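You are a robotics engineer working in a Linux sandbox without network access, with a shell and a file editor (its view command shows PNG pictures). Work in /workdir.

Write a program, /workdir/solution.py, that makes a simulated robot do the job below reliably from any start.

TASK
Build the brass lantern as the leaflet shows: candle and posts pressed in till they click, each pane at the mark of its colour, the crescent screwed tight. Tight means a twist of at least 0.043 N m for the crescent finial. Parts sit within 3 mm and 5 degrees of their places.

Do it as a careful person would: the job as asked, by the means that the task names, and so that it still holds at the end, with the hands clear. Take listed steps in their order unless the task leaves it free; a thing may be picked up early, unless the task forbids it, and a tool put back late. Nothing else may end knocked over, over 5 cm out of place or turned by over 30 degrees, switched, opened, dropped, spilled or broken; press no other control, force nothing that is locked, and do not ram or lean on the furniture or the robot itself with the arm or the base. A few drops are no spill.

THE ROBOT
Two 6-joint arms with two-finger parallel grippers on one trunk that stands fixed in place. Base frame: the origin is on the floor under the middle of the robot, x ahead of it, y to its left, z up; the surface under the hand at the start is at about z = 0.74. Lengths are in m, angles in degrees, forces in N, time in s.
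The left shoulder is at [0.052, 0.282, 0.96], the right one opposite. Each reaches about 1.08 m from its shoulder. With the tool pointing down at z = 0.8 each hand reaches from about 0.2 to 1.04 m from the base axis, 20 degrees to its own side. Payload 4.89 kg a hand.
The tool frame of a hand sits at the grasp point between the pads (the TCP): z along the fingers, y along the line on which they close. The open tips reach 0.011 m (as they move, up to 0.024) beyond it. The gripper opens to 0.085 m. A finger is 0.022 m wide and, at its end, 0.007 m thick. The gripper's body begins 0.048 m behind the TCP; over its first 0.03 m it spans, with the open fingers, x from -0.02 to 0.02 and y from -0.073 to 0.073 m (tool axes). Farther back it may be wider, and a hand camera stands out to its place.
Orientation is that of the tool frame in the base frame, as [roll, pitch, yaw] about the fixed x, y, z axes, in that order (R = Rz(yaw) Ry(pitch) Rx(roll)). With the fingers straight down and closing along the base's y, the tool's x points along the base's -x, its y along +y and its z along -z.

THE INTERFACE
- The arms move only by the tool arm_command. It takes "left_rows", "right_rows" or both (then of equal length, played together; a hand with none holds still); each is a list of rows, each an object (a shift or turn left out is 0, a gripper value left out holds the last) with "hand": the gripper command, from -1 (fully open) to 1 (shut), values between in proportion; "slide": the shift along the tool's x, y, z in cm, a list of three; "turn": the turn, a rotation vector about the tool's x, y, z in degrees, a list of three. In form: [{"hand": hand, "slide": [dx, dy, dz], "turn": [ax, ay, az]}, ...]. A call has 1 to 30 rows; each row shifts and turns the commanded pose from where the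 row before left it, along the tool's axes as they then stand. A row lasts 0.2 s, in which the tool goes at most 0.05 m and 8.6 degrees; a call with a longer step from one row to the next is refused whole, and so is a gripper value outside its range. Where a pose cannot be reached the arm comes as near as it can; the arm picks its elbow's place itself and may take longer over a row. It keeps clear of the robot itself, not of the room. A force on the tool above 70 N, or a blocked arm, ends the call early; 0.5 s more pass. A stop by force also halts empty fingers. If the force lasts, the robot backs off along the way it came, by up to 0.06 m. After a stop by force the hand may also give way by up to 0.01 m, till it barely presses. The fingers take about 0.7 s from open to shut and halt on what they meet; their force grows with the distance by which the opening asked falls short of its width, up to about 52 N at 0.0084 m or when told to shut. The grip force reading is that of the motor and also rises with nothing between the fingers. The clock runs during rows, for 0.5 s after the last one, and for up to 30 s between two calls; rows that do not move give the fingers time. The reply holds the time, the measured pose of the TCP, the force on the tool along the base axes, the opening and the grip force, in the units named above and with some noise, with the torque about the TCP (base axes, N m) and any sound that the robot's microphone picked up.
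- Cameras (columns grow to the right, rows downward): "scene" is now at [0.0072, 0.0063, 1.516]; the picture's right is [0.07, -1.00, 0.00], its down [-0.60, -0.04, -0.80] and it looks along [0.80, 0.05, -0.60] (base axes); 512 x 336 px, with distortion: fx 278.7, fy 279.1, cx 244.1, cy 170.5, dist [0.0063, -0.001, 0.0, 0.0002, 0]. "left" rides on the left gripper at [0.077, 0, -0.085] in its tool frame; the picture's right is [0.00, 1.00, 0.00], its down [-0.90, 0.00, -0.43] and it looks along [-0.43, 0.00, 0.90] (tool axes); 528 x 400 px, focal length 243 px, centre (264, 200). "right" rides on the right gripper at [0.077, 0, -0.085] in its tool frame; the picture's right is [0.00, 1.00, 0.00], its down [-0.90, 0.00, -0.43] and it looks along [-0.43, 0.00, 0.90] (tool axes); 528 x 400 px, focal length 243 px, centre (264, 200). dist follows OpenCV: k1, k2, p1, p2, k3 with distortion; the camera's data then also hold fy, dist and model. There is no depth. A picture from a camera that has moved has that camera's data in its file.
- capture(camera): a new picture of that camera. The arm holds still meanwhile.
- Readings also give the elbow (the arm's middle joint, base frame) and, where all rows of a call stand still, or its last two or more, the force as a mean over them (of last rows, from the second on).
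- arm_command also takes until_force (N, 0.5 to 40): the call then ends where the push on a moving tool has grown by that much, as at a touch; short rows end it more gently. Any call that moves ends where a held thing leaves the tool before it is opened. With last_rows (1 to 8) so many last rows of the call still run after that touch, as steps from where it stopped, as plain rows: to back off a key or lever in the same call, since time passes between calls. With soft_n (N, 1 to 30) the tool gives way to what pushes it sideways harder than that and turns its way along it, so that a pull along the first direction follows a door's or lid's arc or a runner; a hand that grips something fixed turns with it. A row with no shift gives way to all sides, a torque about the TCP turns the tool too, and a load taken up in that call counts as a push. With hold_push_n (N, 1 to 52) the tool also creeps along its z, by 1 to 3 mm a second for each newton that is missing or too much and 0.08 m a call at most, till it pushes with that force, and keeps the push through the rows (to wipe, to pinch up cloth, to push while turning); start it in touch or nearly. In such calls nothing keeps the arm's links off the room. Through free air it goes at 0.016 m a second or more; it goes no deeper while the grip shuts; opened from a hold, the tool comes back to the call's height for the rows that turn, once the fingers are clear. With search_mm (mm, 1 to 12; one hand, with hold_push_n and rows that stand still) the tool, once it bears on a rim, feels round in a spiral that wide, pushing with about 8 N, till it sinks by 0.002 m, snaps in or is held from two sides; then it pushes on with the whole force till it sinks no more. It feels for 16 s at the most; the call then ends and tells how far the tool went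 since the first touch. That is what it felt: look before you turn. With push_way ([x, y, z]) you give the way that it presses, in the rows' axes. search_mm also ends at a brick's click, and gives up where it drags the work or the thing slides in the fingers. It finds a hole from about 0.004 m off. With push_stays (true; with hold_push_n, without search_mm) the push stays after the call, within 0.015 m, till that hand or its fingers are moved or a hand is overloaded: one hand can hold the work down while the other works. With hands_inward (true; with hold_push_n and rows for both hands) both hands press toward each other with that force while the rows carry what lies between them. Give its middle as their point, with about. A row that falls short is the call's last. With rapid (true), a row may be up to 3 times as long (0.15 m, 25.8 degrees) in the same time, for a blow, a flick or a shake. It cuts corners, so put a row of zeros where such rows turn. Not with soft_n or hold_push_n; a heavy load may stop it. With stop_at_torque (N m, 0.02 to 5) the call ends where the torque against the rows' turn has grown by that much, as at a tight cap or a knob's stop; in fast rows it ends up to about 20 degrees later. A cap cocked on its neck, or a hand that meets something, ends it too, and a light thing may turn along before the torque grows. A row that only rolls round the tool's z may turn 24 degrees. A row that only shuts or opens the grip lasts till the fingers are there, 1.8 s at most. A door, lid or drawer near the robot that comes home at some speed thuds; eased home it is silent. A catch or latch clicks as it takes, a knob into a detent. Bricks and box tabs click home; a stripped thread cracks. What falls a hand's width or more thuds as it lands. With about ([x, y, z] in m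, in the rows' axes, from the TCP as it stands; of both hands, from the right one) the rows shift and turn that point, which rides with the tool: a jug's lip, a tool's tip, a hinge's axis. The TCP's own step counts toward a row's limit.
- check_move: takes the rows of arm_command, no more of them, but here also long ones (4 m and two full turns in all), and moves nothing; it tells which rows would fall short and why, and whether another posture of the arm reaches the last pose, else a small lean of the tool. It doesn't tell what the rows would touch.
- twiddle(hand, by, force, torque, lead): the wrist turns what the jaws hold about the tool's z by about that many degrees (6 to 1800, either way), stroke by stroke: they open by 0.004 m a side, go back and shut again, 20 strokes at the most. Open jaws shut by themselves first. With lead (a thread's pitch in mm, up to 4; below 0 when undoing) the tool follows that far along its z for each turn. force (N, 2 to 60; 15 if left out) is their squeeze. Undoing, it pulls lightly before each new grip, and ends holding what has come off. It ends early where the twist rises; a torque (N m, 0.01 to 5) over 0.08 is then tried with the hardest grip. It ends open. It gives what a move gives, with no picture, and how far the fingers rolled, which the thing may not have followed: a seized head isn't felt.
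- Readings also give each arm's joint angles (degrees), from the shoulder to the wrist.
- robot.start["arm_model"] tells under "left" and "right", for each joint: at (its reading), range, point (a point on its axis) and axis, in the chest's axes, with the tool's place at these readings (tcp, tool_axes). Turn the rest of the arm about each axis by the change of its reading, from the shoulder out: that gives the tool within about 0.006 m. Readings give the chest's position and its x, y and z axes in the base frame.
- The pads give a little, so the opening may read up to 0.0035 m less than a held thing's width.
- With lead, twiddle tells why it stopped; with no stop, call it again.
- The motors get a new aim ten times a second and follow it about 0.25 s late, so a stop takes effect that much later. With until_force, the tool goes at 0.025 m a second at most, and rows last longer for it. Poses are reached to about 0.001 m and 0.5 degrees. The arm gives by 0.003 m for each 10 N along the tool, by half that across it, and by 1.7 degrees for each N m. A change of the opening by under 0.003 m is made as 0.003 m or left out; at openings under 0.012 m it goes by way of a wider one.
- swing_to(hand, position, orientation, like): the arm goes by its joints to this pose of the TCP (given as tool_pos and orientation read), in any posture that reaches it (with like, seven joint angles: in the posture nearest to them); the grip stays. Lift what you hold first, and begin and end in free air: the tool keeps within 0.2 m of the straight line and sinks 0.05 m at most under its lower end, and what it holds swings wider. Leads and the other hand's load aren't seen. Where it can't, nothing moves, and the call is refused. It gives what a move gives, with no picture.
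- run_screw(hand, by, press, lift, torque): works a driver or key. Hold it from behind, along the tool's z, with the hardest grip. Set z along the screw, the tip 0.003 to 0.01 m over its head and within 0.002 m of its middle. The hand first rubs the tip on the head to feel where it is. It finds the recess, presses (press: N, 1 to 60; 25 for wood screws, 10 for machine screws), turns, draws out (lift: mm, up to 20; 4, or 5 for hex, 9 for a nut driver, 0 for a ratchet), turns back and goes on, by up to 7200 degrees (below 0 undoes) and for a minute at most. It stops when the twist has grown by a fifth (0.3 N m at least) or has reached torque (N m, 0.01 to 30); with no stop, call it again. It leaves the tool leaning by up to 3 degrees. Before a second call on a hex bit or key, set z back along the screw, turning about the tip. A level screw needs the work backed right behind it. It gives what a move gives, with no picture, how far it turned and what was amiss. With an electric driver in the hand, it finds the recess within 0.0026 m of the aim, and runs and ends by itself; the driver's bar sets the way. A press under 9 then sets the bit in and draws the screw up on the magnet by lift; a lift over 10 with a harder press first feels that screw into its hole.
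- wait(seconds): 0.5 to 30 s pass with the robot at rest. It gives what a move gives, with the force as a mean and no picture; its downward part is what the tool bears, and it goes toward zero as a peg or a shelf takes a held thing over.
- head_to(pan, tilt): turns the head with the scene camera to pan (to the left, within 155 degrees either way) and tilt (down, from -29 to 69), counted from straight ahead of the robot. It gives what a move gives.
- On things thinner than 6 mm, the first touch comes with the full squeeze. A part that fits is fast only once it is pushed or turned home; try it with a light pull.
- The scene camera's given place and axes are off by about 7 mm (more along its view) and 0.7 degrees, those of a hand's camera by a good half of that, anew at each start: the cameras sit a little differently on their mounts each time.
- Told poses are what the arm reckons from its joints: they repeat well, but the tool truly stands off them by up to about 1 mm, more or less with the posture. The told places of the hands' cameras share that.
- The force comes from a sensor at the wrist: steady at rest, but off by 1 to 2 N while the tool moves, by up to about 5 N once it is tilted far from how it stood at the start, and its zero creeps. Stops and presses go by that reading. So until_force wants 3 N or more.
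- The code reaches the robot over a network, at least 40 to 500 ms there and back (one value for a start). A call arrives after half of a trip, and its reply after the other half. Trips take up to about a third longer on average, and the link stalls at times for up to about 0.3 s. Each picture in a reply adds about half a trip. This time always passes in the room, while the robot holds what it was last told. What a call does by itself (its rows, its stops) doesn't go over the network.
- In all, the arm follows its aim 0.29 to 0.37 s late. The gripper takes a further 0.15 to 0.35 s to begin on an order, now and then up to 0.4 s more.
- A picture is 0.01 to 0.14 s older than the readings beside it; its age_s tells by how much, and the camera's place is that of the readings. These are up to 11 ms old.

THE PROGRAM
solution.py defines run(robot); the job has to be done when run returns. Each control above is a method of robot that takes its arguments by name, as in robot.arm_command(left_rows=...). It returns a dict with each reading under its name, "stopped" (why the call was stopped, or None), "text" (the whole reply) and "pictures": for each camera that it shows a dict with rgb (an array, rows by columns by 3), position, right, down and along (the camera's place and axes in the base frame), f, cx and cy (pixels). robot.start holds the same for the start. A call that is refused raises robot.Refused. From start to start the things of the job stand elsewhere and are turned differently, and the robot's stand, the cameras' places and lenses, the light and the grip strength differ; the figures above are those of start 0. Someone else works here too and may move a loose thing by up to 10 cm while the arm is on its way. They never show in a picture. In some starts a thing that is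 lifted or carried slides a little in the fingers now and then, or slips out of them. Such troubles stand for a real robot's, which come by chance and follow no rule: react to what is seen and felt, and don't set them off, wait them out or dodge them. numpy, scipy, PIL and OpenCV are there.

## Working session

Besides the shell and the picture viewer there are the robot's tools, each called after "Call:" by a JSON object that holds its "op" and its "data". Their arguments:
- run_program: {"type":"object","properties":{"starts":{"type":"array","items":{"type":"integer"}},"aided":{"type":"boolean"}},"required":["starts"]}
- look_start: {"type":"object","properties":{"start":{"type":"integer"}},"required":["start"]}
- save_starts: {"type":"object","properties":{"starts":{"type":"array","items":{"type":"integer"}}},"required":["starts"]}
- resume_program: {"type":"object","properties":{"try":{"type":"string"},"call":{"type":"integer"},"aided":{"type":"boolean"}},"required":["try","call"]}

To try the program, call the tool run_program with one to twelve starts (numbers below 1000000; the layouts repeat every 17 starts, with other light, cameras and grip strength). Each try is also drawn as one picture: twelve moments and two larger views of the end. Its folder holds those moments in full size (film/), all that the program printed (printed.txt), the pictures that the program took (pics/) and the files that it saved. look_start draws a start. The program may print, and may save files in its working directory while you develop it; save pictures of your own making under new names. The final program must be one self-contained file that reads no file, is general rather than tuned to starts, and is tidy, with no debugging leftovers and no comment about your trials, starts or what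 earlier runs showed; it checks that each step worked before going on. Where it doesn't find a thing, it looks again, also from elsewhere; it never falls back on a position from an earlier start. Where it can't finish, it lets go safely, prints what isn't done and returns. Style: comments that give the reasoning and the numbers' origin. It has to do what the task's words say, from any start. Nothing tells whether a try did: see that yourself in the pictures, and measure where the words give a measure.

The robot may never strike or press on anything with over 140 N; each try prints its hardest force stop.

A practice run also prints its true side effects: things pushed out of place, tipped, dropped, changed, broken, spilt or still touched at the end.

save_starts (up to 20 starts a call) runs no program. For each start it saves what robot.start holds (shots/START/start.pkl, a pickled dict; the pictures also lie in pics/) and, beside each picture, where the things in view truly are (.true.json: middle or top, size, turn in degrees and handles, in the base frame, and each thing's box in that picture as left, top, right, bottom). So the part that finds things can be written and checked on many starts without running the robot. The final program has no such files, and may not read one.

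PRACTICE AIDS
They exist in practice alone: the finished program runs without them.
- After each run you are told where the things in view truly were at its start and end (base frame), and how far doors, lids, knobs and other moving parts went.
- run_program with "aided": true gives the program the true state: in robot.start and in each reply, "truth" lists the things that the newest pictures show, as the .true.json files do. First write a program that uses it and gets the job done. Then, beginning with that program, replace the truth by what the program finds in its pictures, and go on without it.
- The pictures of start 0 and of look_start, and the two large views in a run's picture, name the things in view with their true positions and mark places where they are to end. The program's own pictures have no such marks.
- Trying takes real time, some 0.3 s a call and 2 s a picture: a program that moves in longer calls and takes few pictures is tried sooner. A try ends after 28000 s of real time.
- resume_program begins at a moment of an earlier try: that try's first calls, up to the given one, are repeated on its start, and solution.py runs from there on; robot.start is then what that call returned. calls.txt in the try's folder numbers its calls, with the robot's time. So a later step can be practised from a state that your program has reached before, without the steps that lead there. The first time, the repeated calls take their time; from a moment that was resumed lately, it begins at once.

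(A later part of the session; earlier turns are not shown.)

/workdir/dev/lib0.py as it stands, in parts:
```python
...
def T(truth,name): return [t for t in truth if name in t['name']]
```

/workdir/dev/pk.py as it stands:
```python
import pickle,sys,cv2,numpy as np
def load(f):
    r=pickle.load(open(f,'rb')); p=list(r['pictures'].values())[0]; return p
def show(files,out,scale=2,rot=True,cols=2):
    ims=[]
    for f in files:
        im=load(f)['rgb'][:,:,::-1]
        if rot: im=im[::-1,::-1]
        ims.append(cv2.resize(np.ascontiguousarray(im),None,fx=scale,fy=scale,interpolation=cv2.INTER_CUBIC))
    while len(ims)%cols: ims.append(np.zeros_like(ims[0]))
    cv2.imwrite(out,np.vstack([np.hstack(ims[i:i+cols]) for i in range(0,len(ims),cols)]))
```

Call:
{"op": "run_program", "data": {"starts": [15,7,0], "aided": true}}

```text
start 15: the program ran to its end; ended at 111 s after 90 calls; force stops 0; side effects: none; picture: runs/004_start15/film.png
truly, at the start (base frame, m): lantern base middle [0.752, -0.037, 0.754], turned 85.0 degrees; red pane middle [0.706, -0.225, 0.798], turned -58.0 degrees; green pane middle [0.828, -0.302, 0.798], turned -58.0 degrees; blue pane middle [0.74, -0.281, 0.798], turned -58.0 degrees; red pane middle [0.794, -0.247, 0.798], turned -58.0 degrees; green pane middle [0.774, -0.336, 0.798], turned -58.0 degrees; blue pane middle [0.76, -0.192, 0.798], turned -58.0 degrees; lantern crown middle [0.956, 0.071, 0.747], turned 174.0 degrees; lantern dome middle [0.938, -0.264, 0.781], turned -99.0 degrees; battery candle middle [0.716, 0.123, 0.758], turned 101.0 degrees; lantern post middle [0.763, 0.35, 0.806], turned -120.0 degrees; lantern post middle [0.736, 0.302, 0.806], turned -120.0 degrees; lantern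 post middle [0.709, 0.254, 0.806], turned -120.0 degrees; lantern post middle [0.812, 0.322, 0.806], turned -120.0 degrees; lantern post middle [0.785, 0.274, 0.806], turned -120.0 degrees; lantern post middle [0.757, 0.226, 0.806], turned -120.0 degrees
truly, at the end (base frame, m): lantern base middle [0.752, -0.037, 0.754], turned 85.0 degrees; red pane middle [0.706, -0.225, 0.798], turned -58.0 degrees; green pane middle [0.828, -0.302, 0.798], turned -58.0 degrees; blue pane middle [0.74, -0.281, 0.798], turned -58.0 degrees; red pane middle [0.794, -0.247, 0.798], turned -58.0 degrees; green pane middle [0.774, -0.336, 0.798], turned -58.0 degrees; blue pane middle [0.76, -0.192, 0.798], turned -58.0 degrees; lantern crown middle [0.956, 0.071, 0.747], turned 174.0 degrees; lantern dome middle [0.938, -0.264, 0.781], turned -99.0 degrees; battery candle middle [0.716, 0.123, 0.758], turned 101.0 degrees; lantern post middle [0.763, 0.35, 0.806], turned -120.0 degrees; lantern post middle [0.736, 0.302, 0.806], turned -120.0 degrees; lantern post middle [0.709, 0.254, 0.806], turned -120.0 degrees; lantern post middle [0.812, 0.322, 0.806], turned -120.0 degrees; lantern post middle [0.785, 0.274, 0.806], turned -120.0 degrees; lantern post middle [0.757, 0.226, 0.806], turned -120.0 degrees

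go right [ 0.7587 -0.0255  0.8586] err mm [ 0.4  0.1 -0.4] deg [ 0.09 -0.05 -0.2 ] None t 43.8 []
go right [ 0.7 -0.1  1. ] err mm [ 0.3 -1.1  1. ] deg [-0.   0.1  0.4] None t 47.9 []
go right [ 0.7365 -0.2638  0.9388] err mm [-1.1 -0.2 -0. ] deg [ 0.1 -0.2 -0.2] None t 49.4 []
go right [ 0.7557 -0.2709  0.9026] err mm [ 0.6  0.6 -0. ] deg [0.08 0.05 0.2 ] None t 51.2 []
go right [ 0.6997 -0.3059  0.9063] err mm [-0.9 -0.2 -0.4] deg [-0.44 -0.16 -0.11] None t 52.9 []
go right [ 0.767  -0.2814  0.9117] err mm [0.5 1.1 0.5] deg [ 0.5 -0.   0. ] None t 55.3 []
go right [ 0.7535 -0.2525  0.9117] err mm [-0.4 -1.2  0.1] deg [-0.22  0.05 -0.2 ] None t 59.5 []
go right [ 0.6  -0.35  1.  ] err mm [ 0.8  0.1 -0.3] deg [-0.   0.2  0.2] None t 61.8 []
go left [ 0.7    -0.037   0.9399] err mm [0.  0.4 1.7] deg [ 0. -0. -0.] None t 66.8 []
go left [ 0.7344 -0.037   0.8677] err mm [1.1 0.4 0.1] deg [ 0.   0.1 -0. ] None t 68.2 []
go left [ 0.7034 -0.037   0.8368] err mm [-0.2 -0.3 -0. ] deg [-0.  -0.2 -0.1] None t 69.8 []
go left [ 0.7454 -0.0255  0.8586] err mm [-0.2  0.4 -0.7] deg [-0.14  0.04  0.3 ] None t 73.3 []
go left [ 0.7587 -0.0255  0.8586] err mm [-0.4 -0.4  0.2] deg [-0.07  0.27 -0.4 ] None t 75.8 []
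go left [ 0.7215 -0.037   0.8948] err mm [ 0.  -0.6 -1. ] deg [ 0.1 -0.4  0.3] None t 79.8 []
go left [ 0.7454 -0.0485  0.8586] err mm [ 0.4  0.  -0.2] deg [0.05 0.09 0.1 ] None t 82.2 []
go left [ 0.7587 -0.0485  0.8586] err mm [-0.3 -0.1  0.3] deg [ 0.04  0.14 -0.1 ] None t 84.7 []
go left [0.7 0.1 1. ] err mm [-0.3  0.4 -0.6] deg [-0.4  0.1  0. ] None t 88.5 []
go left [0.707  0.123  0.8536] err mm [0.1 0.7 0.2] deg [ 0.  -0.1  0.1] None t 90.0 []
go left [0.7325 0.1259 0.7994] err mm [ 0.8 -0.   0.5] deg [ 0.18  0.13 -0.1 ] None t 91.3 []
go left [0.6986 0.1199 0.8154] err mm [-0.6 -0.1  0. ] deg [-0.09 -0.02 -0.14] None t 92.9 []
go left [0.7201 0.1159 0.8175] err mm [ 0.1  0.  -0.5] deg [ 0.19 -0.12 -0.  ] None t 95.8 []
go left [0.7 0.1 1. ] err mm [-0.4  0.4  0.7] deg [-0.3  0.1  0.4] None t 98.2 []
go left [0.7255 0.288  0.9558] err mm [ 1.1 -0.1  0.7] deg [ 0.1  0.2 -0.2] None t 99.9 []
go left [0.7451 0.2968 0.9197] err mm [ 0.4 -0.3  0.1] deg [ 0.11 -0.41  0.  ] None t 101.7 []
go left [0.6836 0.3323 0.907 ] err mm [-0.5 -0.1 -0.2] deg [0.12 0.04 0.15] None t 103.5 []
go left [0.7603 0.3099 0.9287] err mm [-0.  -0.8  0. ] deg [-0.3  0.2 -0.1] None t 106.3 []
go left [0.7436 0.2739 0.9287] err mm [ 0.4  0.9 -0.1] deg [0.36 0.04 0.  ] None t 110.5 []

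start 7: the program ran to its end; ended at 22 s after 18 calls; force stops 0; side effects: none; picture: runs/004_start7/film.png
truly, at the start (base frame, m): lantern base middle [0.913, -0.179, 0.754], turned -145.0 degrees; red pane middle [0.847, -0.369, 0.798], turned -90.0 degrees; green pane middle [0.912, -0.498, 0.798], turned -90.0 degrees; blue pane middle [0.848, -0.434, 0.798], turned -90.0 degrees; red pane middle [0.912, -0.433, 0.798], turned -90.0 degrees; green pane middle [0.848, -0.499, 0.798], turned -90.0 degrees; blue pane middle [0.911, -0.368, 0.798], turned -90.0 degrees; lantern crown middle [1.005, 0.018, 0.747], turned -90.0 degrees; lantern dome middle [0.734, -0.165, 0.781], turned -165.0 degrees; battery candle middle [0.897, 0.077, 0.758], turned -75.0 degrees; lantern post middle [0.73, 0.108, 0.806], turned -94.0 degrees; lantern post middle [0.727, 0.053, 0.806], turned -94.0 degrees; lantern post middle [0.724, -0.002, 0.806], turned -94.0 degrees; lantern post middle [0.786, 0.104, 0.806], turned -94.0 degrees; lantern post middle [0.783, 0.049, 0.806], turned -94.0 degrees; lantern post middle [0.779, -0.006, 0.806], turned -94.0 degrees
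truly, at the end (base frame, m): lantern base middle [0.913, -0.179, 0.754], turned -145.0 degrees; red pane middle [0.847, -0.369, 0.798], turned -90.0 degrees; red pane middle [0.912, -0.433, 0.798], turned -90.0 degrees; blue pane middle [0.911, -0.368, 0.798], turned -90.0 degrees; lantern crown middle [1.005, 0.018, 0.747], turned -90.0 degrees; lantern dome middle [0.734, -0.165, 0.781], turned -165.0 degrees; battery candle middle [0.897, 0.077, 0.758], turned -75.0 degrees; lantern post middle [0.73, 0.108, 0.806], turned -94.0 degrees; lantern post middle [0.727, 0.053, 0.806], turned -94.0 degrees; lantern post middle [0.724, -0.002, 0.806], turned -94.0 degrees; lantern post middle [0.786, 0.104, 0.806], turned -94.0 degrees; lantern post middle [0.783, 0.049, 0.806], turned -94.0 degrees; lantern post middle [0.779, -0.006, 0.806], turned -94.0 degrees; crescent finial middle [1.053, -0.437, 0.748], turned -57.0 degrees; drilled block middle [0.755, 0.051, 0.752], turned -94.0 degrees; grooved block middle [0.88, -0.433, 0.753], turned -90.0 degrees
go right [ 0.6992 -0.165   0.9308] err mm [ 0.3  0.2 -0.5] deg [ 0.   0.1 -0.1] None t 2.5 []
go right [ 0.7293 -0.165   0.8676] err mm [-0.2 -0.3 -0.1] deg [ 0.   0.1 -0.1] None t 3.8 []
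go right [ 0.6784 -0.165   0.8593] err mm [-0.   0.   0.1] deg [-0.09 -0.1   0.25] None t 5.6 []
go right [ 0.7601 -0.165   0.854 ] err mm [0.6 0.4 0.8] deg [ 0.19 -0.1  -0.27] None t 7.9 []
go right [ 0.7295 -0.1728  0.8766] err mm [-0.6 -0.  -0.6] deg [-0.26  0.15  0.3 ] None t 10.5 []
go right [ 0.7385 -0.1728  0.8766] err mm [ 0.5  0.1 -0.3] deg [ 0. -0.  0.] None t 13.0 []
go right [ 0.7035 -0.165   0.9218] err mm [-0.2 -0.1  0. ] deg [ 0.1 -0.  -0.1] None t 17.1 []
go right [ 0.7295 -0.1572  0.8766] err mm [ 0.3  0.  -0.7] deg [-0.05  0.09 -0.3 ] None t 19.7 []
go right [ 0.7385 -0.1572  0.8766] err mm [-0.6 -0.1  0.4] deg [ 0.04 -0.14  0.2 ] None t 22.2 []

start 0: the program ran to its end; ended at 31 s after 24 calls; force stops 0; side effects: none; picture: runs/004_start0/film.png
truly, at the start (base frame, m): lantern base middle [0.859, -0.035, 0.754], turned -99.0 degrees; red pane middle [0.835, -0.198, 0.798], turned -95.0 degrees; green pane middle [0.888, -0.333, 0.798], turned -95.0 degrees; blue pane middle [0.83, -0.263, 0.798], turned -95.0 degrees; red pane middle [0.893, -0.268, 0.798], turned -95.0 degrees; green pane middle [0.824, -0.328, 0.798], turned -95.0 degrees; blue pane middle [0.899, -0.204, 0.798], turned -95.0 degrees; lantern crown middle [0.995, 0.154, 0.747], turned 96.0 degrees; lantern dome middle [1.006, -0.22, 0.781], turned 52.0 degrees; battery candle middle [0.801, 0.097, 0.758], turned -140.0 degrees; lantern post middle [0.798, 0.333, 0.806], turned -93.0 degrees; lantern post middle [0.795, 0.278, 0.806], turned -93.0 degrees; lantern post middle [0.793, 0.223, 0.806], turned -93.0 degrees; lantern post middle [0.854, 0.331, 0.806], turned -93.0 degrees; lantern post middle [0.851, 0.276, 0.806], turned -93.0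 degrees; lantern post middle [0.849, 0.221, 0.806], turned -93.0 degrees
truly, at the end (base frame, m): lantern base middle [0.859, -0.035, 0.754], turned -99.0 degrees; red pane middle [0.835, -0.198, 0.798], turned -95.0 degrees; green pane middle [0.888, -0.333, 0.798], turned -95.0 degrees; blue pane middle [0.83, -0.263, 0.798], turned -95.0 degrees; red pane middle [0.893, -0.268, 0.798], turned -95.0 degrees; green pane middle [0.824, -0.328, 0.798], turned -95.0 degrees; blue pane middle [0.899, -0.204, 0.798], turned -95.0 degrees; lantern crown middle [0.995, 0.154, 0.747], turned 96.0 degrees; lantern dome middle [1.006, -0.22, 0.781], turned 52.0 degrees; battery candle middle [0.801, 0.097, 0.758], turned -140.0 degrees; lantern post middle [0.798, 0.333, 0.806], turned -93.0 degrees; lantern post middle [0.795, 0.278, 0.806], turned -93.0 degrees; lantern post middle [0.793, 0.223, 0.806], turned -93.0 degrees; lantern post middle [0.854, 0.331, 0.806], turned -93.0 degrees; lantern post middle [0.851, 0.276, 0.806], turned -93.0 degrees; lantern post middle [0.849, 0.221, 0.806], turned -93.0 degrees
go right [ 0.6424 -0.23    0.8637] err mm [0.8 0.5 0.7] deg [-0. -0.  0.] None t 1.6 []
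go right [ 0.6811 -0.23    0.7824] err mm [-0.5 -0.8 -0.3] deg [-0.   0.1  0. ] None t 3.4 []
go right [ 0.6577 -0.23    0.7946] err mm [-0.1 -0.2 -0.2] deg [ 0.  -0.2 -0. ] None t 5.4 []
go right [ 0.692  -0.23    0.7671] err mm [0.2 0.5 0.7] deg [0.19 0.   0.03] None t 7.8 []
go right [ 0.6749 -0.2151  0.7824] err mm [ 0.2 -0.6 -0.8] deg [-0.14 -0.    0.1 ] None t 10.4 []
go right [ 0.66   -0.2089  0.7824] err mm [ 0.   0.6 -0.6] deg [-0.2 -0.1 -0.2] None t 12.9 []
go right [ 0.66   -0.2323  0.7946] err mm [-0.3 -0.   0.7] deg [ 0.1   0.09 -0.16] None t 15.0 []
go right [ 0.6492 -0.2238  0.8004] err mm [ 0.1 -0.5  0. ] deg [0.29 0.3  0.3 ] None t 18.0 []
go right [ 0.6555 -0.2378  0.8456] err mm [0.5 0.3 0.3] deg [-0.01 -0.22  0.1 ] None t 21.6 []
go right [ 0.6522 -0.2255  0.8456] err mm [-0.4  0.   0. ] deg [ 0.05  0.09 -0.2 ] None t 25.3 []
go right [ 0.66   -0.2511  0.7824] err mm [0.5 0.  0.1] deg [-0.1  0.1  0.1] None t 28.2 []
go right [ 0.66   -0.2277  0.7946] err mm [0.5 0.1 1.1] deg [ 0.1  -0.18  0.08] None t 30.3 []
```

```bash
cd /workdir/dev; cat >> pk.py <<'E'
def crops(files,out,half=110,scale=3,cols=3,c=(264,200),hh=None):
    ims=[]; hh=hh or half
    for f in files:
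        im=load(f)['rgb'][:,:,::-1][c[1]-hh:c[1]+hh,c[0]-half:c[0]+half][::-1,::-1]
        ims.append(cv2.resize(np.ascontiguousarray(im),None,fx=scale,fy=scale,interpolation=cv2.INTER_CUBIC))
    while len(ims)%cols: ims.append(np.zeros_like(ims[0]))
    cv2.imwrite(out,np.vstack([np.hstack(ims[i:i+cols]) for i in range(0,len(ims),cols)]))
E
python3 -c "
from pk import *
d='../runs/004_start15/'
crops([d+'base_right%d.pkl'%i for i in [1,2,3,5]],'../view/a.png',130,3,2,hh=110)
d='../runs/004_start0/'
crops([d+'cres_right%d.pkl'%i for i in [1,2,3,5,6,7]],'../view/b.png',50,4,3)
"; head -14 ../runs/004_start15/printed.txt | cut -c1-200; python3 - <<'E'
import pickle,glob,numpy as np
from scipy.spatial.transform import Rotation as Rot
for f in sorted(glob.glob('/workdir/runs/004_start15/base*.pkl')):
    d=pickle.load(open(f,'rb')); h=list(d['pictures'])[0]; c=d['pictures'][h]
    R=Rot.from_euler('xyz',d[h+'_orientation'],degrees=True).as_matrix(); p=np.array(d[h+'_tool_pos'])
    print(h,(R.T@(c['position']-p)).round(4),(R.T@c['along']).round(4),(R.T@c['right']).round(4),d[h+'_ft_force'],d[h+'_ft_torque'])
E
```

```text
go right [ 0.6  -0.2   0.95] err mm [-0.4  0.1 -0.2] deg [-0.1  0.  -0.1] None t 1.5 []
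grip 0.0850 t 2.4 pos [0.5997, -0.2, 0.9497] [-180.0, 0.0, 179.9] F [0.8, -0.6, 0.5] T [0.08, 0.13, -0.01] w 0.0853 0.0 stop None {}
 t 3.5 pos [0.5998, -0.2, 0.9497] [-180.0, 0.0, 179.9] F [1.0, -0.8, 0.2] T [0.12, 0.14, 0.0] w 0.0853 0.1 stop None {}
grip 0.0600 t 5.2 pos [0.5998, -0.2, 0.9497] [-180.0, 0.0, 179.9] F [1.0, -0.5, 0.4] T [0.07, 0.15, 0.0] w 0.06 0.0 stop None {}
 t 6.3 pos [0.5998, -0.2, 0.9497] [-180.0, 0.0, 179.9] F [1.2, -0.6, 0.3] T [0.08, 0.18, 0.0] w 0.06 0.0 stop None {}
grip 0.0400 t 7.7 pos [0.5997, -0.2, 0.9497] [-180.0, 0.0, 179.9] F [0.9, -0.6, 0.6] T [0.08, 0.12, 0.0] w 0.04 0.1 stop None {}
 t 8.8 pos [0.5998, -0.2, 0.9497] [-180.0, 0.0, 179.9] F [0.9, -0.8, 0.2] T [0.11, 0.13, 0.01] w 0.04 0.0 stop None {}
grip 0.0200 t 10.4 pos [0.5997, -0.2, 0.9497] [-180.0, 0.0, 179.9] F [1.1, -0.6, 0.2] T [0.09, 0.16, -0.01] w 0.02 0.2 stop None {}
 t 11.6 pos [0.5998, -0.2, 0.9497] [-180.0, 0.0, 179.9] F [0.9, -0.5, 0.8] T [0.07, 0.13, -0.01] w 0.02 0.1 stop None {}
grip 0.0100 t 13.0 pos [0.5998, -0.2, 0.9497] [-180.0, 0.0, 179.9] F [1.1, -0.6, 0.1] T [0.1, 0.16, 0.0] w 0.01 0.0 stop None {}
 t 14.1 pos [0.5998, -0.2, 0.9497] [-180.0, 0.0, 179.9] F [0.9, -0.6, 0.3] T [0.08, 0.13, -0.01] w 0.01 0.0 stop None {}
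grip 0.0000 t 15.5 pos [0.5997, -0.2, 0.9497] [-180.0, 0.0, 179.9] F [0.9, -0.6, 0.5] T [0.08, 0.13, 0.0] w 0.0 29.4 stop None {}
 t 16.6 pos [0.5998, -0.2, 0.9497] [-180.0, 0.0, 179.9] F [0.9, -0.6, 0.6] T [0.09, 0.13, 0.0] w 0.0 29.9 stop None {}
grip 0.0850 t 18.5 pos [0.5998, -0.2, 0.9497] [-180.0, 0.0, 179.9] F [1.1, -0.4, 0.5] T [0.06, 0.16, 0.0] w 0.0853 0.1 stop None {}
left [ 0.0769 -0.0002 -0.0842] [-0.4301  0.0023  0.9028] [ 0.0024  1.     -0.0014] [0.0, -0.4, -0.2] [0.05, -0.01, 0.0]
left [ 0.077  -0.0003 -0.084 ] [-0.4315  0.0023  0.9021] [ 0.0026  1.     -0.0012] [0.2, -0.2, 0.4] [0.04, 0.01, 0.0]
left [ 0.0772  0.0002 -0.0844] [-0.4317  0.0014  0.902 ] [ 1.2e-03  1.0e+00 -8.0e-04] [0.7, -0.3, 0.6] [0.05, 0.12, 0.07]
left [ 0.0768 -0.0004 -0.0839] [-0.4306  0.002   0.9026] [ 0.0021  0.9999 -0.0011] [-0.2, 0.0, -0.5] [-0.02, -0.02, 0.02]
left [ 0.0766  0.     -0.084 ] [-0.4297  0.0017  0.903 ] [ 3.2e-03  1.0e+00 -2.0e-04] [-0.5, -0.1, 0.4] [-0.02, -0.09, 0.0]
left [ 0.0772 -0.0001 -0.0838] [-0.4312  0.0021  0.9023] [ 0.0025  1.     -0.0012] [0.6, 0.0, -0.2] [-0.02, 0.06, -0.02]
left [ 0.0772  0.0002 -0.084 ] [-4.313e-01  2.000e-04  9.022e-01] [1.900e-03 9.999e-01 7.000e-04] [-0.1, -0.1, 0.8] [0.02, -0.02, 0.0]
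left [ 0.0769  0.0002 -0.0838] [-0.4305 -0.0012  0.9027] [6.000e-04 9.999e-01 1.500e-03] [0.2, 0.2, 0.1] [-0.05, -0.01, 0.0]
right [ 0.0776 -0.0009 -0.0841] [-0.4312  0.0017  0.9022] [ 2.8e-03  1.0e+00 -6.0e-04] [0.8, -0.3, 0.3] [0.04, 0.1, -0.01]
right [ 0.0778 -0.0004 -0.0842] [-0.4312  0.0023  0.9023] [ 0.0029  1.     -0.0011] [0.8, 0.1, 0.6] [-0.03, 0.12, 0.0]
right [ 0.0758  0.     -0.0849] [-4.291e-01  5.000e-04  9.032e-01] [3.4e-03 1.0e+00 9.0e-04] [-0.3, -0.1, 0.1] [0.01, -0.03, -0.01]
right [ 0.0774 -0.0005 -0.0854] [-0.4303  0.0013  0.9027] [ 1.2e-03  1.0e+00 -9.0e-04] [0.8, -0.4, -0.2] [0.03, 0.12, 0.02]
right [ 0.0777 -0.0007 -0.0843] [-0.431   0.0012  0.9023] [ 2.1e-03  1.0e+00 -2.0e-04] [0.0, -0.4, -0.6] [0.06, 0.01, -0.03]
right [ 0.0778  0.0003 -0.0847] [-4.315e-01  9.000e-04  9.021e-01] [ 1.2e-03  1.0e+00 -6.0e-04] [0.4, 0.0, -0.3] [0.01, 0.06, -0.01]
right [ 0.0769  0.0011 -0.0846] [-4.303e-01  4.000e-04  9.027e-01] [1.7e-03 1.0e+00 5.0e-04] [0.4, 0.1, 0.1] [-0.02, 0.07, 0.0]
right [ 0.0757  0.001  -0.0842] [-4.300e-01  1.000e-04  9.029e-01] [2.e-03 1.e+00 8.e-04] [0.3, -0.4, 0.1] [0.04, 0.03, -0.01]
right [ 0.0771  0.0011 -0.0851] [-0.4305  0.001   0.9026] [ 1.9e-03  1.0e+00 -2.0e-04] [0.9, 0.8, 0.3] [-0.13, 0.16, 0.04]
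right [ 0.0777 -0.0005 -0.0848] [-0.4306  0.0011  0.9025] [ 1.8e-03  1.0e+00 -3.0e-04] [1.0, 0.0, -0.2] [0.0, 0.15, -0.02]
right [ 0.0764 -0.0011 -0.0845] [-0.4296  0.0019  0.9031] [ 2.600e-03  9.999e-01 -9.000e-04] [0.3, -0.2, 0.7] [0.02, 0.04, 0.01]
```

View /workdir/view/a.png

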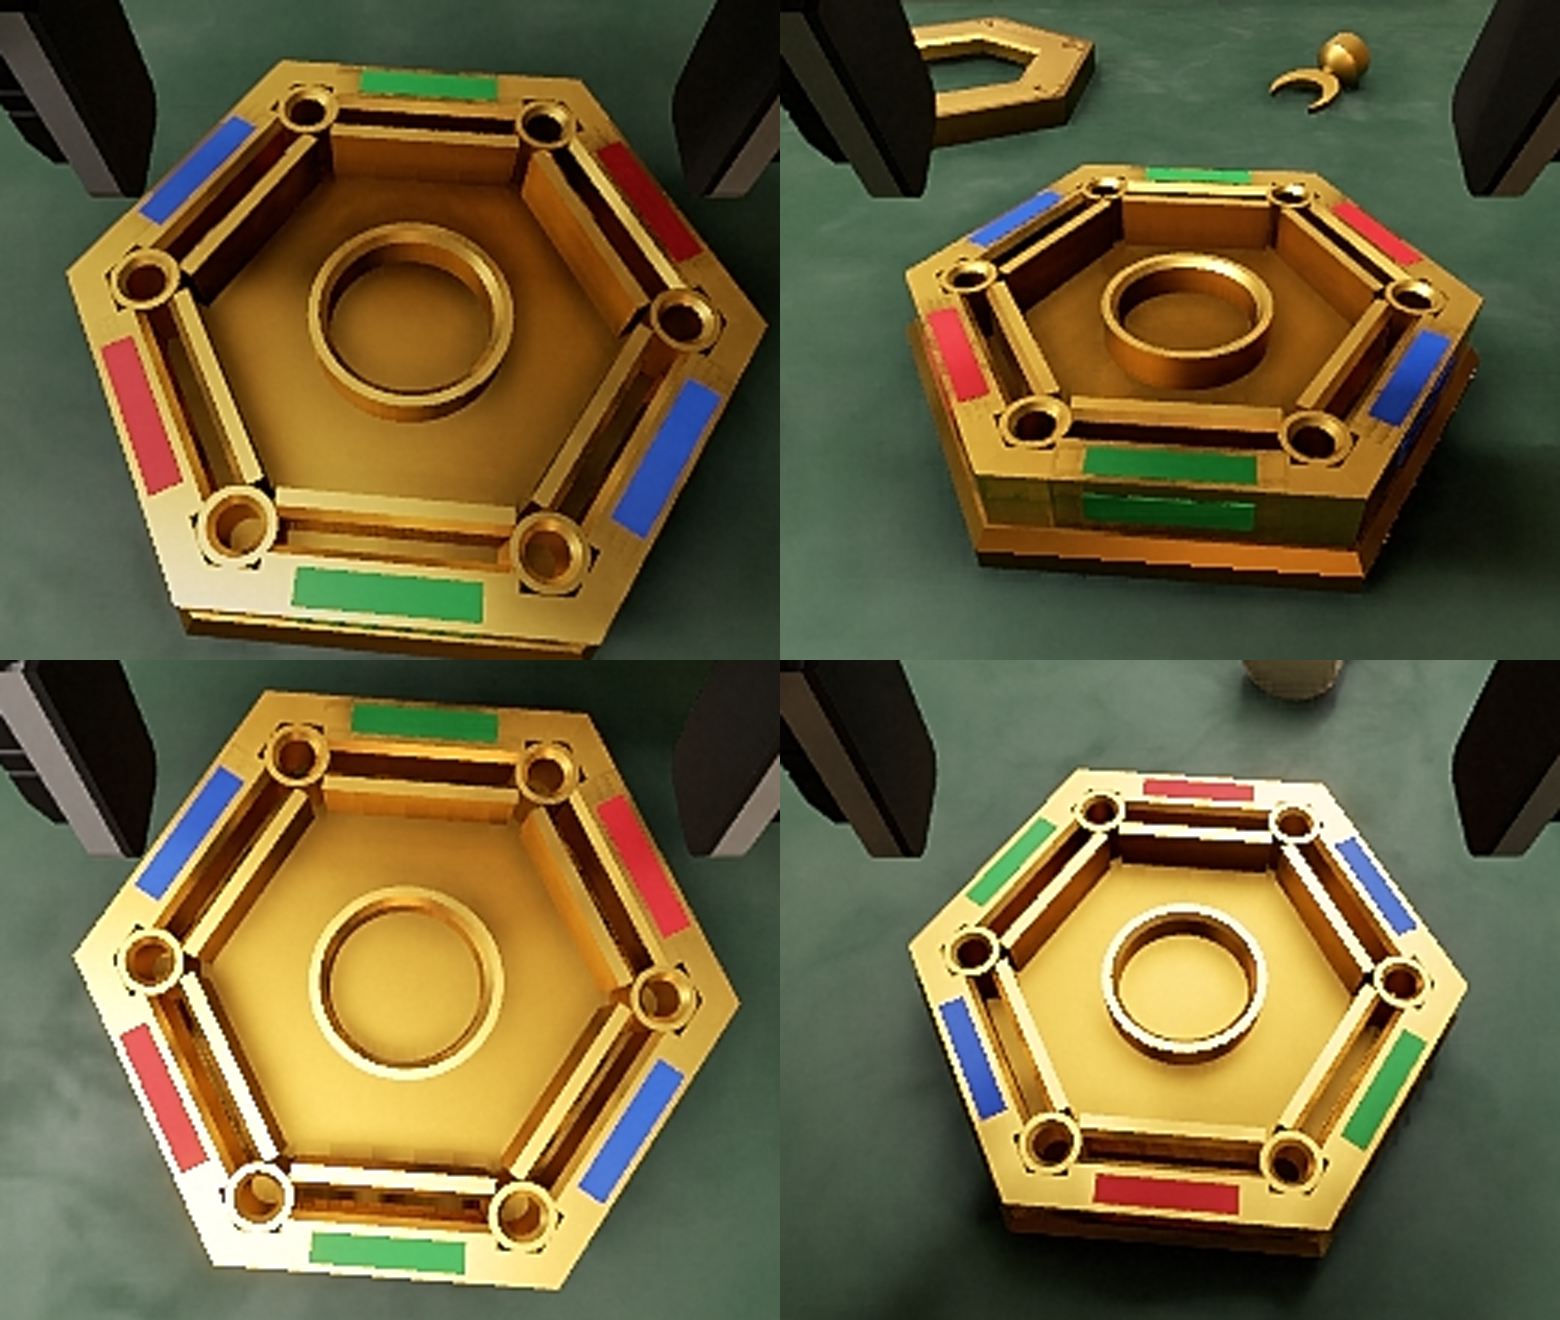

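View /workdir/view/b.png

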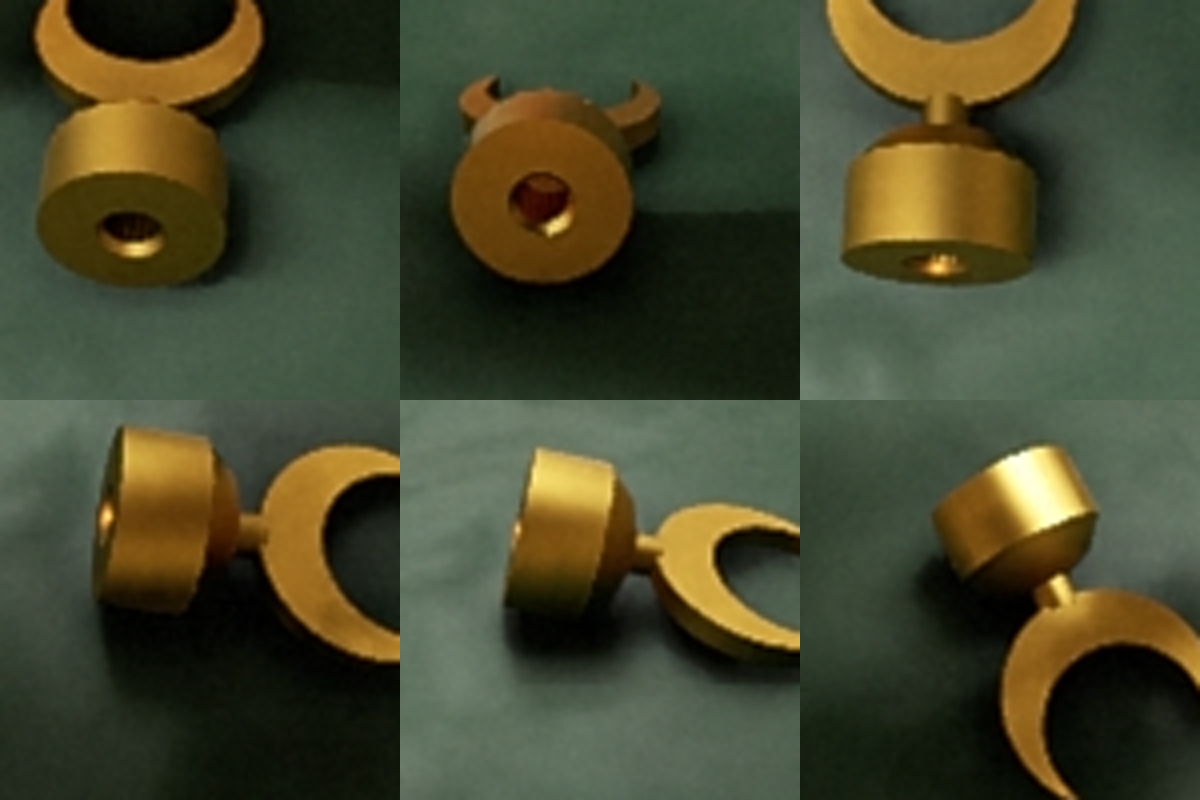

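```bash
cd /workdir/dev; cat > cal0.py <<'E'
import pickle,glob,numpy as np,cv2
from scipy.spatial.transform import Rotation as Rot
from scipy.optimize import least_squares
from scipy.ndimage import map_coordinates
def Rz(d): return Rot.from_euler('z',d,degrees=True).as_matrix()
def getview(f):
    d=pickle.load(open(f,'rb')); h=list(d['pictures'])[0]; c=d['pictures'][h]
    R=Rot.from_euler('xyz',d[h+'_orientation'],degrees=True).as_matrix(); p=np.array(d[h+'_tool_pos'])
    Rc=Rot.from_matrix(np.array([c['right'],c['down'],c['along']]).T).as_matrix()
    return dict(h=h,im=c['rgb'].astype(np.float32),Rt=R,pt=p,Rc=Rc,pc=np.array(c['position']),name=f)
a=np.radians(25.5); M=np.array([[0,1,0],[-np.cos(a),0,-np.sin(a)],[-np.sin(a),0,np.cos(a)]]).T
def cam(v,he,mode):
    if mode=='cam': R,p=v['Rc'],v['pc']
    elif mode=='mix': R=v['Rc']; p=v['pt']+R@M.T@np.array([.077,0,-.085])
    else: R,p=v['Rt']@M,v['pt']+v['Rt']@np.array([.077,0,-.085])
    return R@Rot.from_rotvec(he[3:6]).as_matrix(),p+R@he[:3]
def proj(X,R,p,f=243.,c=(264,200)):
    Y=(X-p)@R; return Y[...,:2]/Y[...,2:]*f+c
def marks(v):
    im=v['im']; s=im.sum(2)+1e-3; r,g,b=[im[...,i]/s for i in range(3)]
    out=[]
    for k,m in enumerate([(r>.45)&(b>.8*g)&(s>120),(g>.47)&(r<.27)&(s>150),(b>.45)&(s>120)]):
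        n,l,st,c=cv2.connectedComponentsWithStats(m.astype(np.uint8))
        out+=[(k,c[i],st[i,4]) for i in range(1,n) if st[i,4]>60]
    return out
def markedges(g):
    r0,r1,hw,z=g[:4]; P=[];N=[]
    for k in range(6):
        R=Rz(30+60*k)
        for t in np.linspace(-.8,.8,9):
            P+=[R@[r0,t*hw,z],R@[r1,t*hw,z]]; N+=[R@[-1,0,0],R@[1,0,0]]
        for t in [.3,.5,.7]:
            P+=[R@[r0+t*(r1-r0),hw,z],R@[r0+t*(r1-r0),-hw,z]]; N+=[R@[0,1,0],R@[0,-1,0]]
    return np.array(P),np.array(N)
def find(im,u,n,rng):
    t=np.arange(-rng-1,rng+1.01,.25); pts=u[:,None]+t[None,:,None]*n[:,None]
    c=np.stack([map_coordinates(im[...,i],[pts[...,1],pts[...,0]],order=1) for i in range(3)],-1)
    c=c-c.mean(-1,keepdims=True)*.8
    g=np.linalg.norm(c[:,8:]-c[:,:-8],axis=-1); tt=t[4:-4]
    i=g.argmax(1); w=np.maximum(g-.6*g.max(1,keepdims=True),0)*(abs(tt[None]-tt[i][:,None])<1.6)
    return (w*tt).sum(1)/(w.sum(1)+1e-9),g.max(1)
if __name__=='__main__':
  V=[getview(f) for f in sorted(glob.glob('../runs/004_start15/base*.pkl'))]
  for mode in ['cam','mix','tcp']:
    x=np.r_[np.zeros(12),.752,-.037,85,.752,-.037,85,.057,.064,.016,.768,0,0,0,0]
    def setup(x,v):
        j=v['h']=='right'; R,p=cam(v,x[6*j:6*j+6],mode); b=x[12+3*j:15+3*j]
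        return lambda P: proj(P@Rz(b[2]).T+[b[0],b[1],x[25]*j],R,p,243+x[22],(264+x[23],200+x[24]))
    obs=[marks(v) for v in V]
    def r1(x):
        out=[]
        for v,o in zip(V,obs):
            u=setup(x,v)(np.array([Rz(30+60*k)@[(x[18]+x[19])/2,0,x[21]] for k in range(6)]))
            for k,c,A in o:
                d=u-c; out.append(d[np.argmin((d**2).sum(1))])
        return np.r_[np.concatenate(out),(x[18:]-x0[18:])*[1,1,1e3,1e3,10,10,10,100],(x[19]-x[18]-.007)*1e4]
    x0=x.copy()
    x=least_squares(r1,x,loss='cauchy',f_scale=3,x_scale='jac').x
    x=least_squares(r1,x,loss='cauchy',f_scale=1,x_scale='jac').x
    for rng in [3,2,2,1.5]:
        P,N=markedges(x[18:]); O=[]
        for v in V:
            pr=setup(x,v); u=pr(P); T=np.cross([0,0,1],N); t=pr(P+T*1e-4)-u; n=np.c_[t[:,1],-t[:,0]]; n/=np.linalg.norm(n,axis=1)[:,None]
            d,g=find(v['im'],u,n,rng); O.append((u+d[:,None]*n,n,g>25))
        def r2(x):
            P,N=markedges(x[18:])
            return np.concatenate([((setup(x,v)(P)-q)*n).sum(1)*ok for v,(q,n,ok) in zip(V,O)])
        s=least_squares(r2,x,loss='cauchy',f_scale=.3,x_scale='jac'); x=s.x
    print(mode,'cost',s.cost,'med',np.median(abs(s.fun)),'\n he L',(x[:3]*1e3).round(2),np.degrees(x[3:6]).round(2),'R',(x[6:9]*1e3).round(2),np.degrees(x[9:12]).round(2),'\n',x[12:].round(4))
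    print(np.median(abs(s.fun.reshape(len(V),-1)),1).round(2))
    np.save(f'cal_{mode}.npy',x)
E
python3 cal0.py
```

```text
cam cost 67.53703294767868 med 0.1913395015862892 
 he L [ 3.33 -3.86 -5.26] [-0.33 -0.35  0.29] R [4.64 0.9  1.43] [ 0.5  -0.24  0.23] 
 [ 7.52300e-01 -3.68000e-02  8.55210e+01  7.51700e-01 -3.77000e-02
  8.54385e+01  5.71000e-02  6.40000e-02  1.71000e-02  7.67900e-01
 -3.52870e+00 -3.38200e-01 -9.81300e-01  9.00000e-04]
[0.18 0.19 0.27 0.24 0.22 0.2  0.18 0.31 0.24 0.24 0.24 0.17 0.16 0.13
 0.14 0.22 0.17 0.16 0.16]
mix cost 63.01529944131381 med 0.18443811393118786 
 he L [ 3.49 -4.45 -3.96] [-0.66 -0.27  0.13] R [5.1  0.41 2.62] [ 0.13 -0.25  0.2 ] 
 [ 7.52400e-01 -3.67000e-02  8.56853e+01  7.52500e-01 -3.71000e-02
  8.54538e+01  5.62000e-02  6.29000e-02  1.68000e-02  7.67300e-01
  9.65100e-01  9.40000e-03  2.67800e-01  6.00000e-04]
[0.18 0.18 0.23 0.23 0.15 0.15 0.18 0.3  0.21 0.22 0.19 0.15 0.16 0.16
 0.17 0.24 0.12 0.15 0.19]
tcp cost 62.66739197821085 med 0.17716957729293054 
 he L [ 2.98 -4.26 -4.01] [-0.67 -0.16 -0.  ] R [4.89 0.42 2.58] [ 0.08 -0.21  0.1 ] 
 [ 7.52300e-01 -3.68000e-02  8.57275e+01  7.52500e-01 -3.72000e-02
  8.54535e+01  5.62000e-02  6.30000e-02  1.68000e-02  7.67300e-01
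  7.46400e-01 -1.37300e-01  4.97300e-01  6.00000e-04]
[0.18 0.19 0.22 0.23 0.17 0.17 0.17 0.29 0.17 0.19 0.19 0.14 0.15 0.14
 0.16 0.22 0.12 0.13 0.16]
```

```bash
cd /workdir/dev; cat > rect.py <<'E'
from cal0 import *
def rectify(v,he,O,ex,ey,xr,yr,res,grid=.005,mode='tcp'):
    R,p=cam(v,he,mode)
    xs=np.arange(xr[0],xr[1],res); ys=np.arange(yr[1],yr[0],-res)
    X=np.array(O)+xs[None,:,None]*np.array(ex)+ys[:,None,None]*np.array(ey)
    u=proj(X,R,p).astype(np.float32)
    im=cv2.remap(v['im'][...,::-1].astype(np.uint8),u[...,0],u[...,1],cv2.INTER_CUBIC)
    ov=im.copy()
    for g in np.arange(np.ceil(xr[0]/grid),xr[1]/grid)*grid:
        i=int(round((g-xr[0])/res)); cv2.line(ov,(i,0),(i,im.shape[0]),(255,255,255) if abs(g)>1e-6 else (255,255,0),1)
        if round(g/grid)%2==0: cv2.putText(im,'%d'%round(g*1e3),(i-8,12),0,.4,(255,255,255));cv2.putText(ov,'%d'%round(g*1e3),(i-8,12),0,.4,(255,255,255))
    for g in np.arange(np.ceil(yr[0]/grid),yr[1]/grid)*grid:
        i=int(round((yr[1]-g)/res)); cv2.line(ov,(0,i),(im.shape[1],i),(255,255,255) if abs(g)>1e-6 else (255,255,0),1)
        if round(g/grid)%2==0: cv2.putText(im,'%d'%round(g*1e3),(0,i+4),0,.4,(255,255,255));cv2.putText(ov,'%d'%round(g*1e3),(0,i+4),0,.4,(255,255,255))
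    return cv2.addWeighted(im,.7,ov,.3,0)
x=np.load('cal_tcp.npy'); HE={'left':x[:6],'right':x[6:12]}
if __name__=='__main__':
    d='../runs/004_start15/'
    B=Rz(85.5+30+60)
    v=getview(d+'base_right3.pkl')
    a=rectify(v,HE['right'],[.7525,-.0372,.7679],B[:,0],B[:,1],(-.005,.075),(-.045,.045),.0001)
    v=getview(d+'base_right2.pkl')
    b=rectify(v,HE['right'],np.array([.7525,-.0372,.74])+B[:,0]*0.0,B[:,1],[0,0,1],(-.005,.085),(-.03,.06),.0001)
    cv2.imwrite('../view/a.png',np.hstack([a,b]))
    ims=[]
    c=np.array([.763,.35,.74]); 
    for f,c in [('post_left2',[.709,.254,.74]),('post_left2',[.736,.302,.74])]:
        v=getview(d+f+'.pkl'); R,p=cam(v,HE['left'],'tcp'); w=np.array(c)-p; w[2]=0; w/=np.linalg.norm(w)
        ims.append(rectify(v,HE['left'],c,np.cross(w,[0,0,1]),[0,0,1],(-.02,.02),(0,.135),.00015))
    v=getview(d+'pane_right2.pkl'); 
    ims.append(rectify(v,HE['right'],[.740,-.281,.74],Rz(-58)[:,0],[0,0,1],(-.03,.03),(0,.135),.00015))
    v=getview('../runs/004_start7/dome_right2.pkl')
    ims.append(rectify(v,np.zeros(6),[.734,-.165,.74],[0,-1,0],[0,0,1],(-.055,.055),(-.025,.11),.00015)[:900])
    cv2.imwrite('../view/b.png',np.hstack([i[:900] for i in ims]))
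E
python3 rect.py
```

```text
(no output)
```

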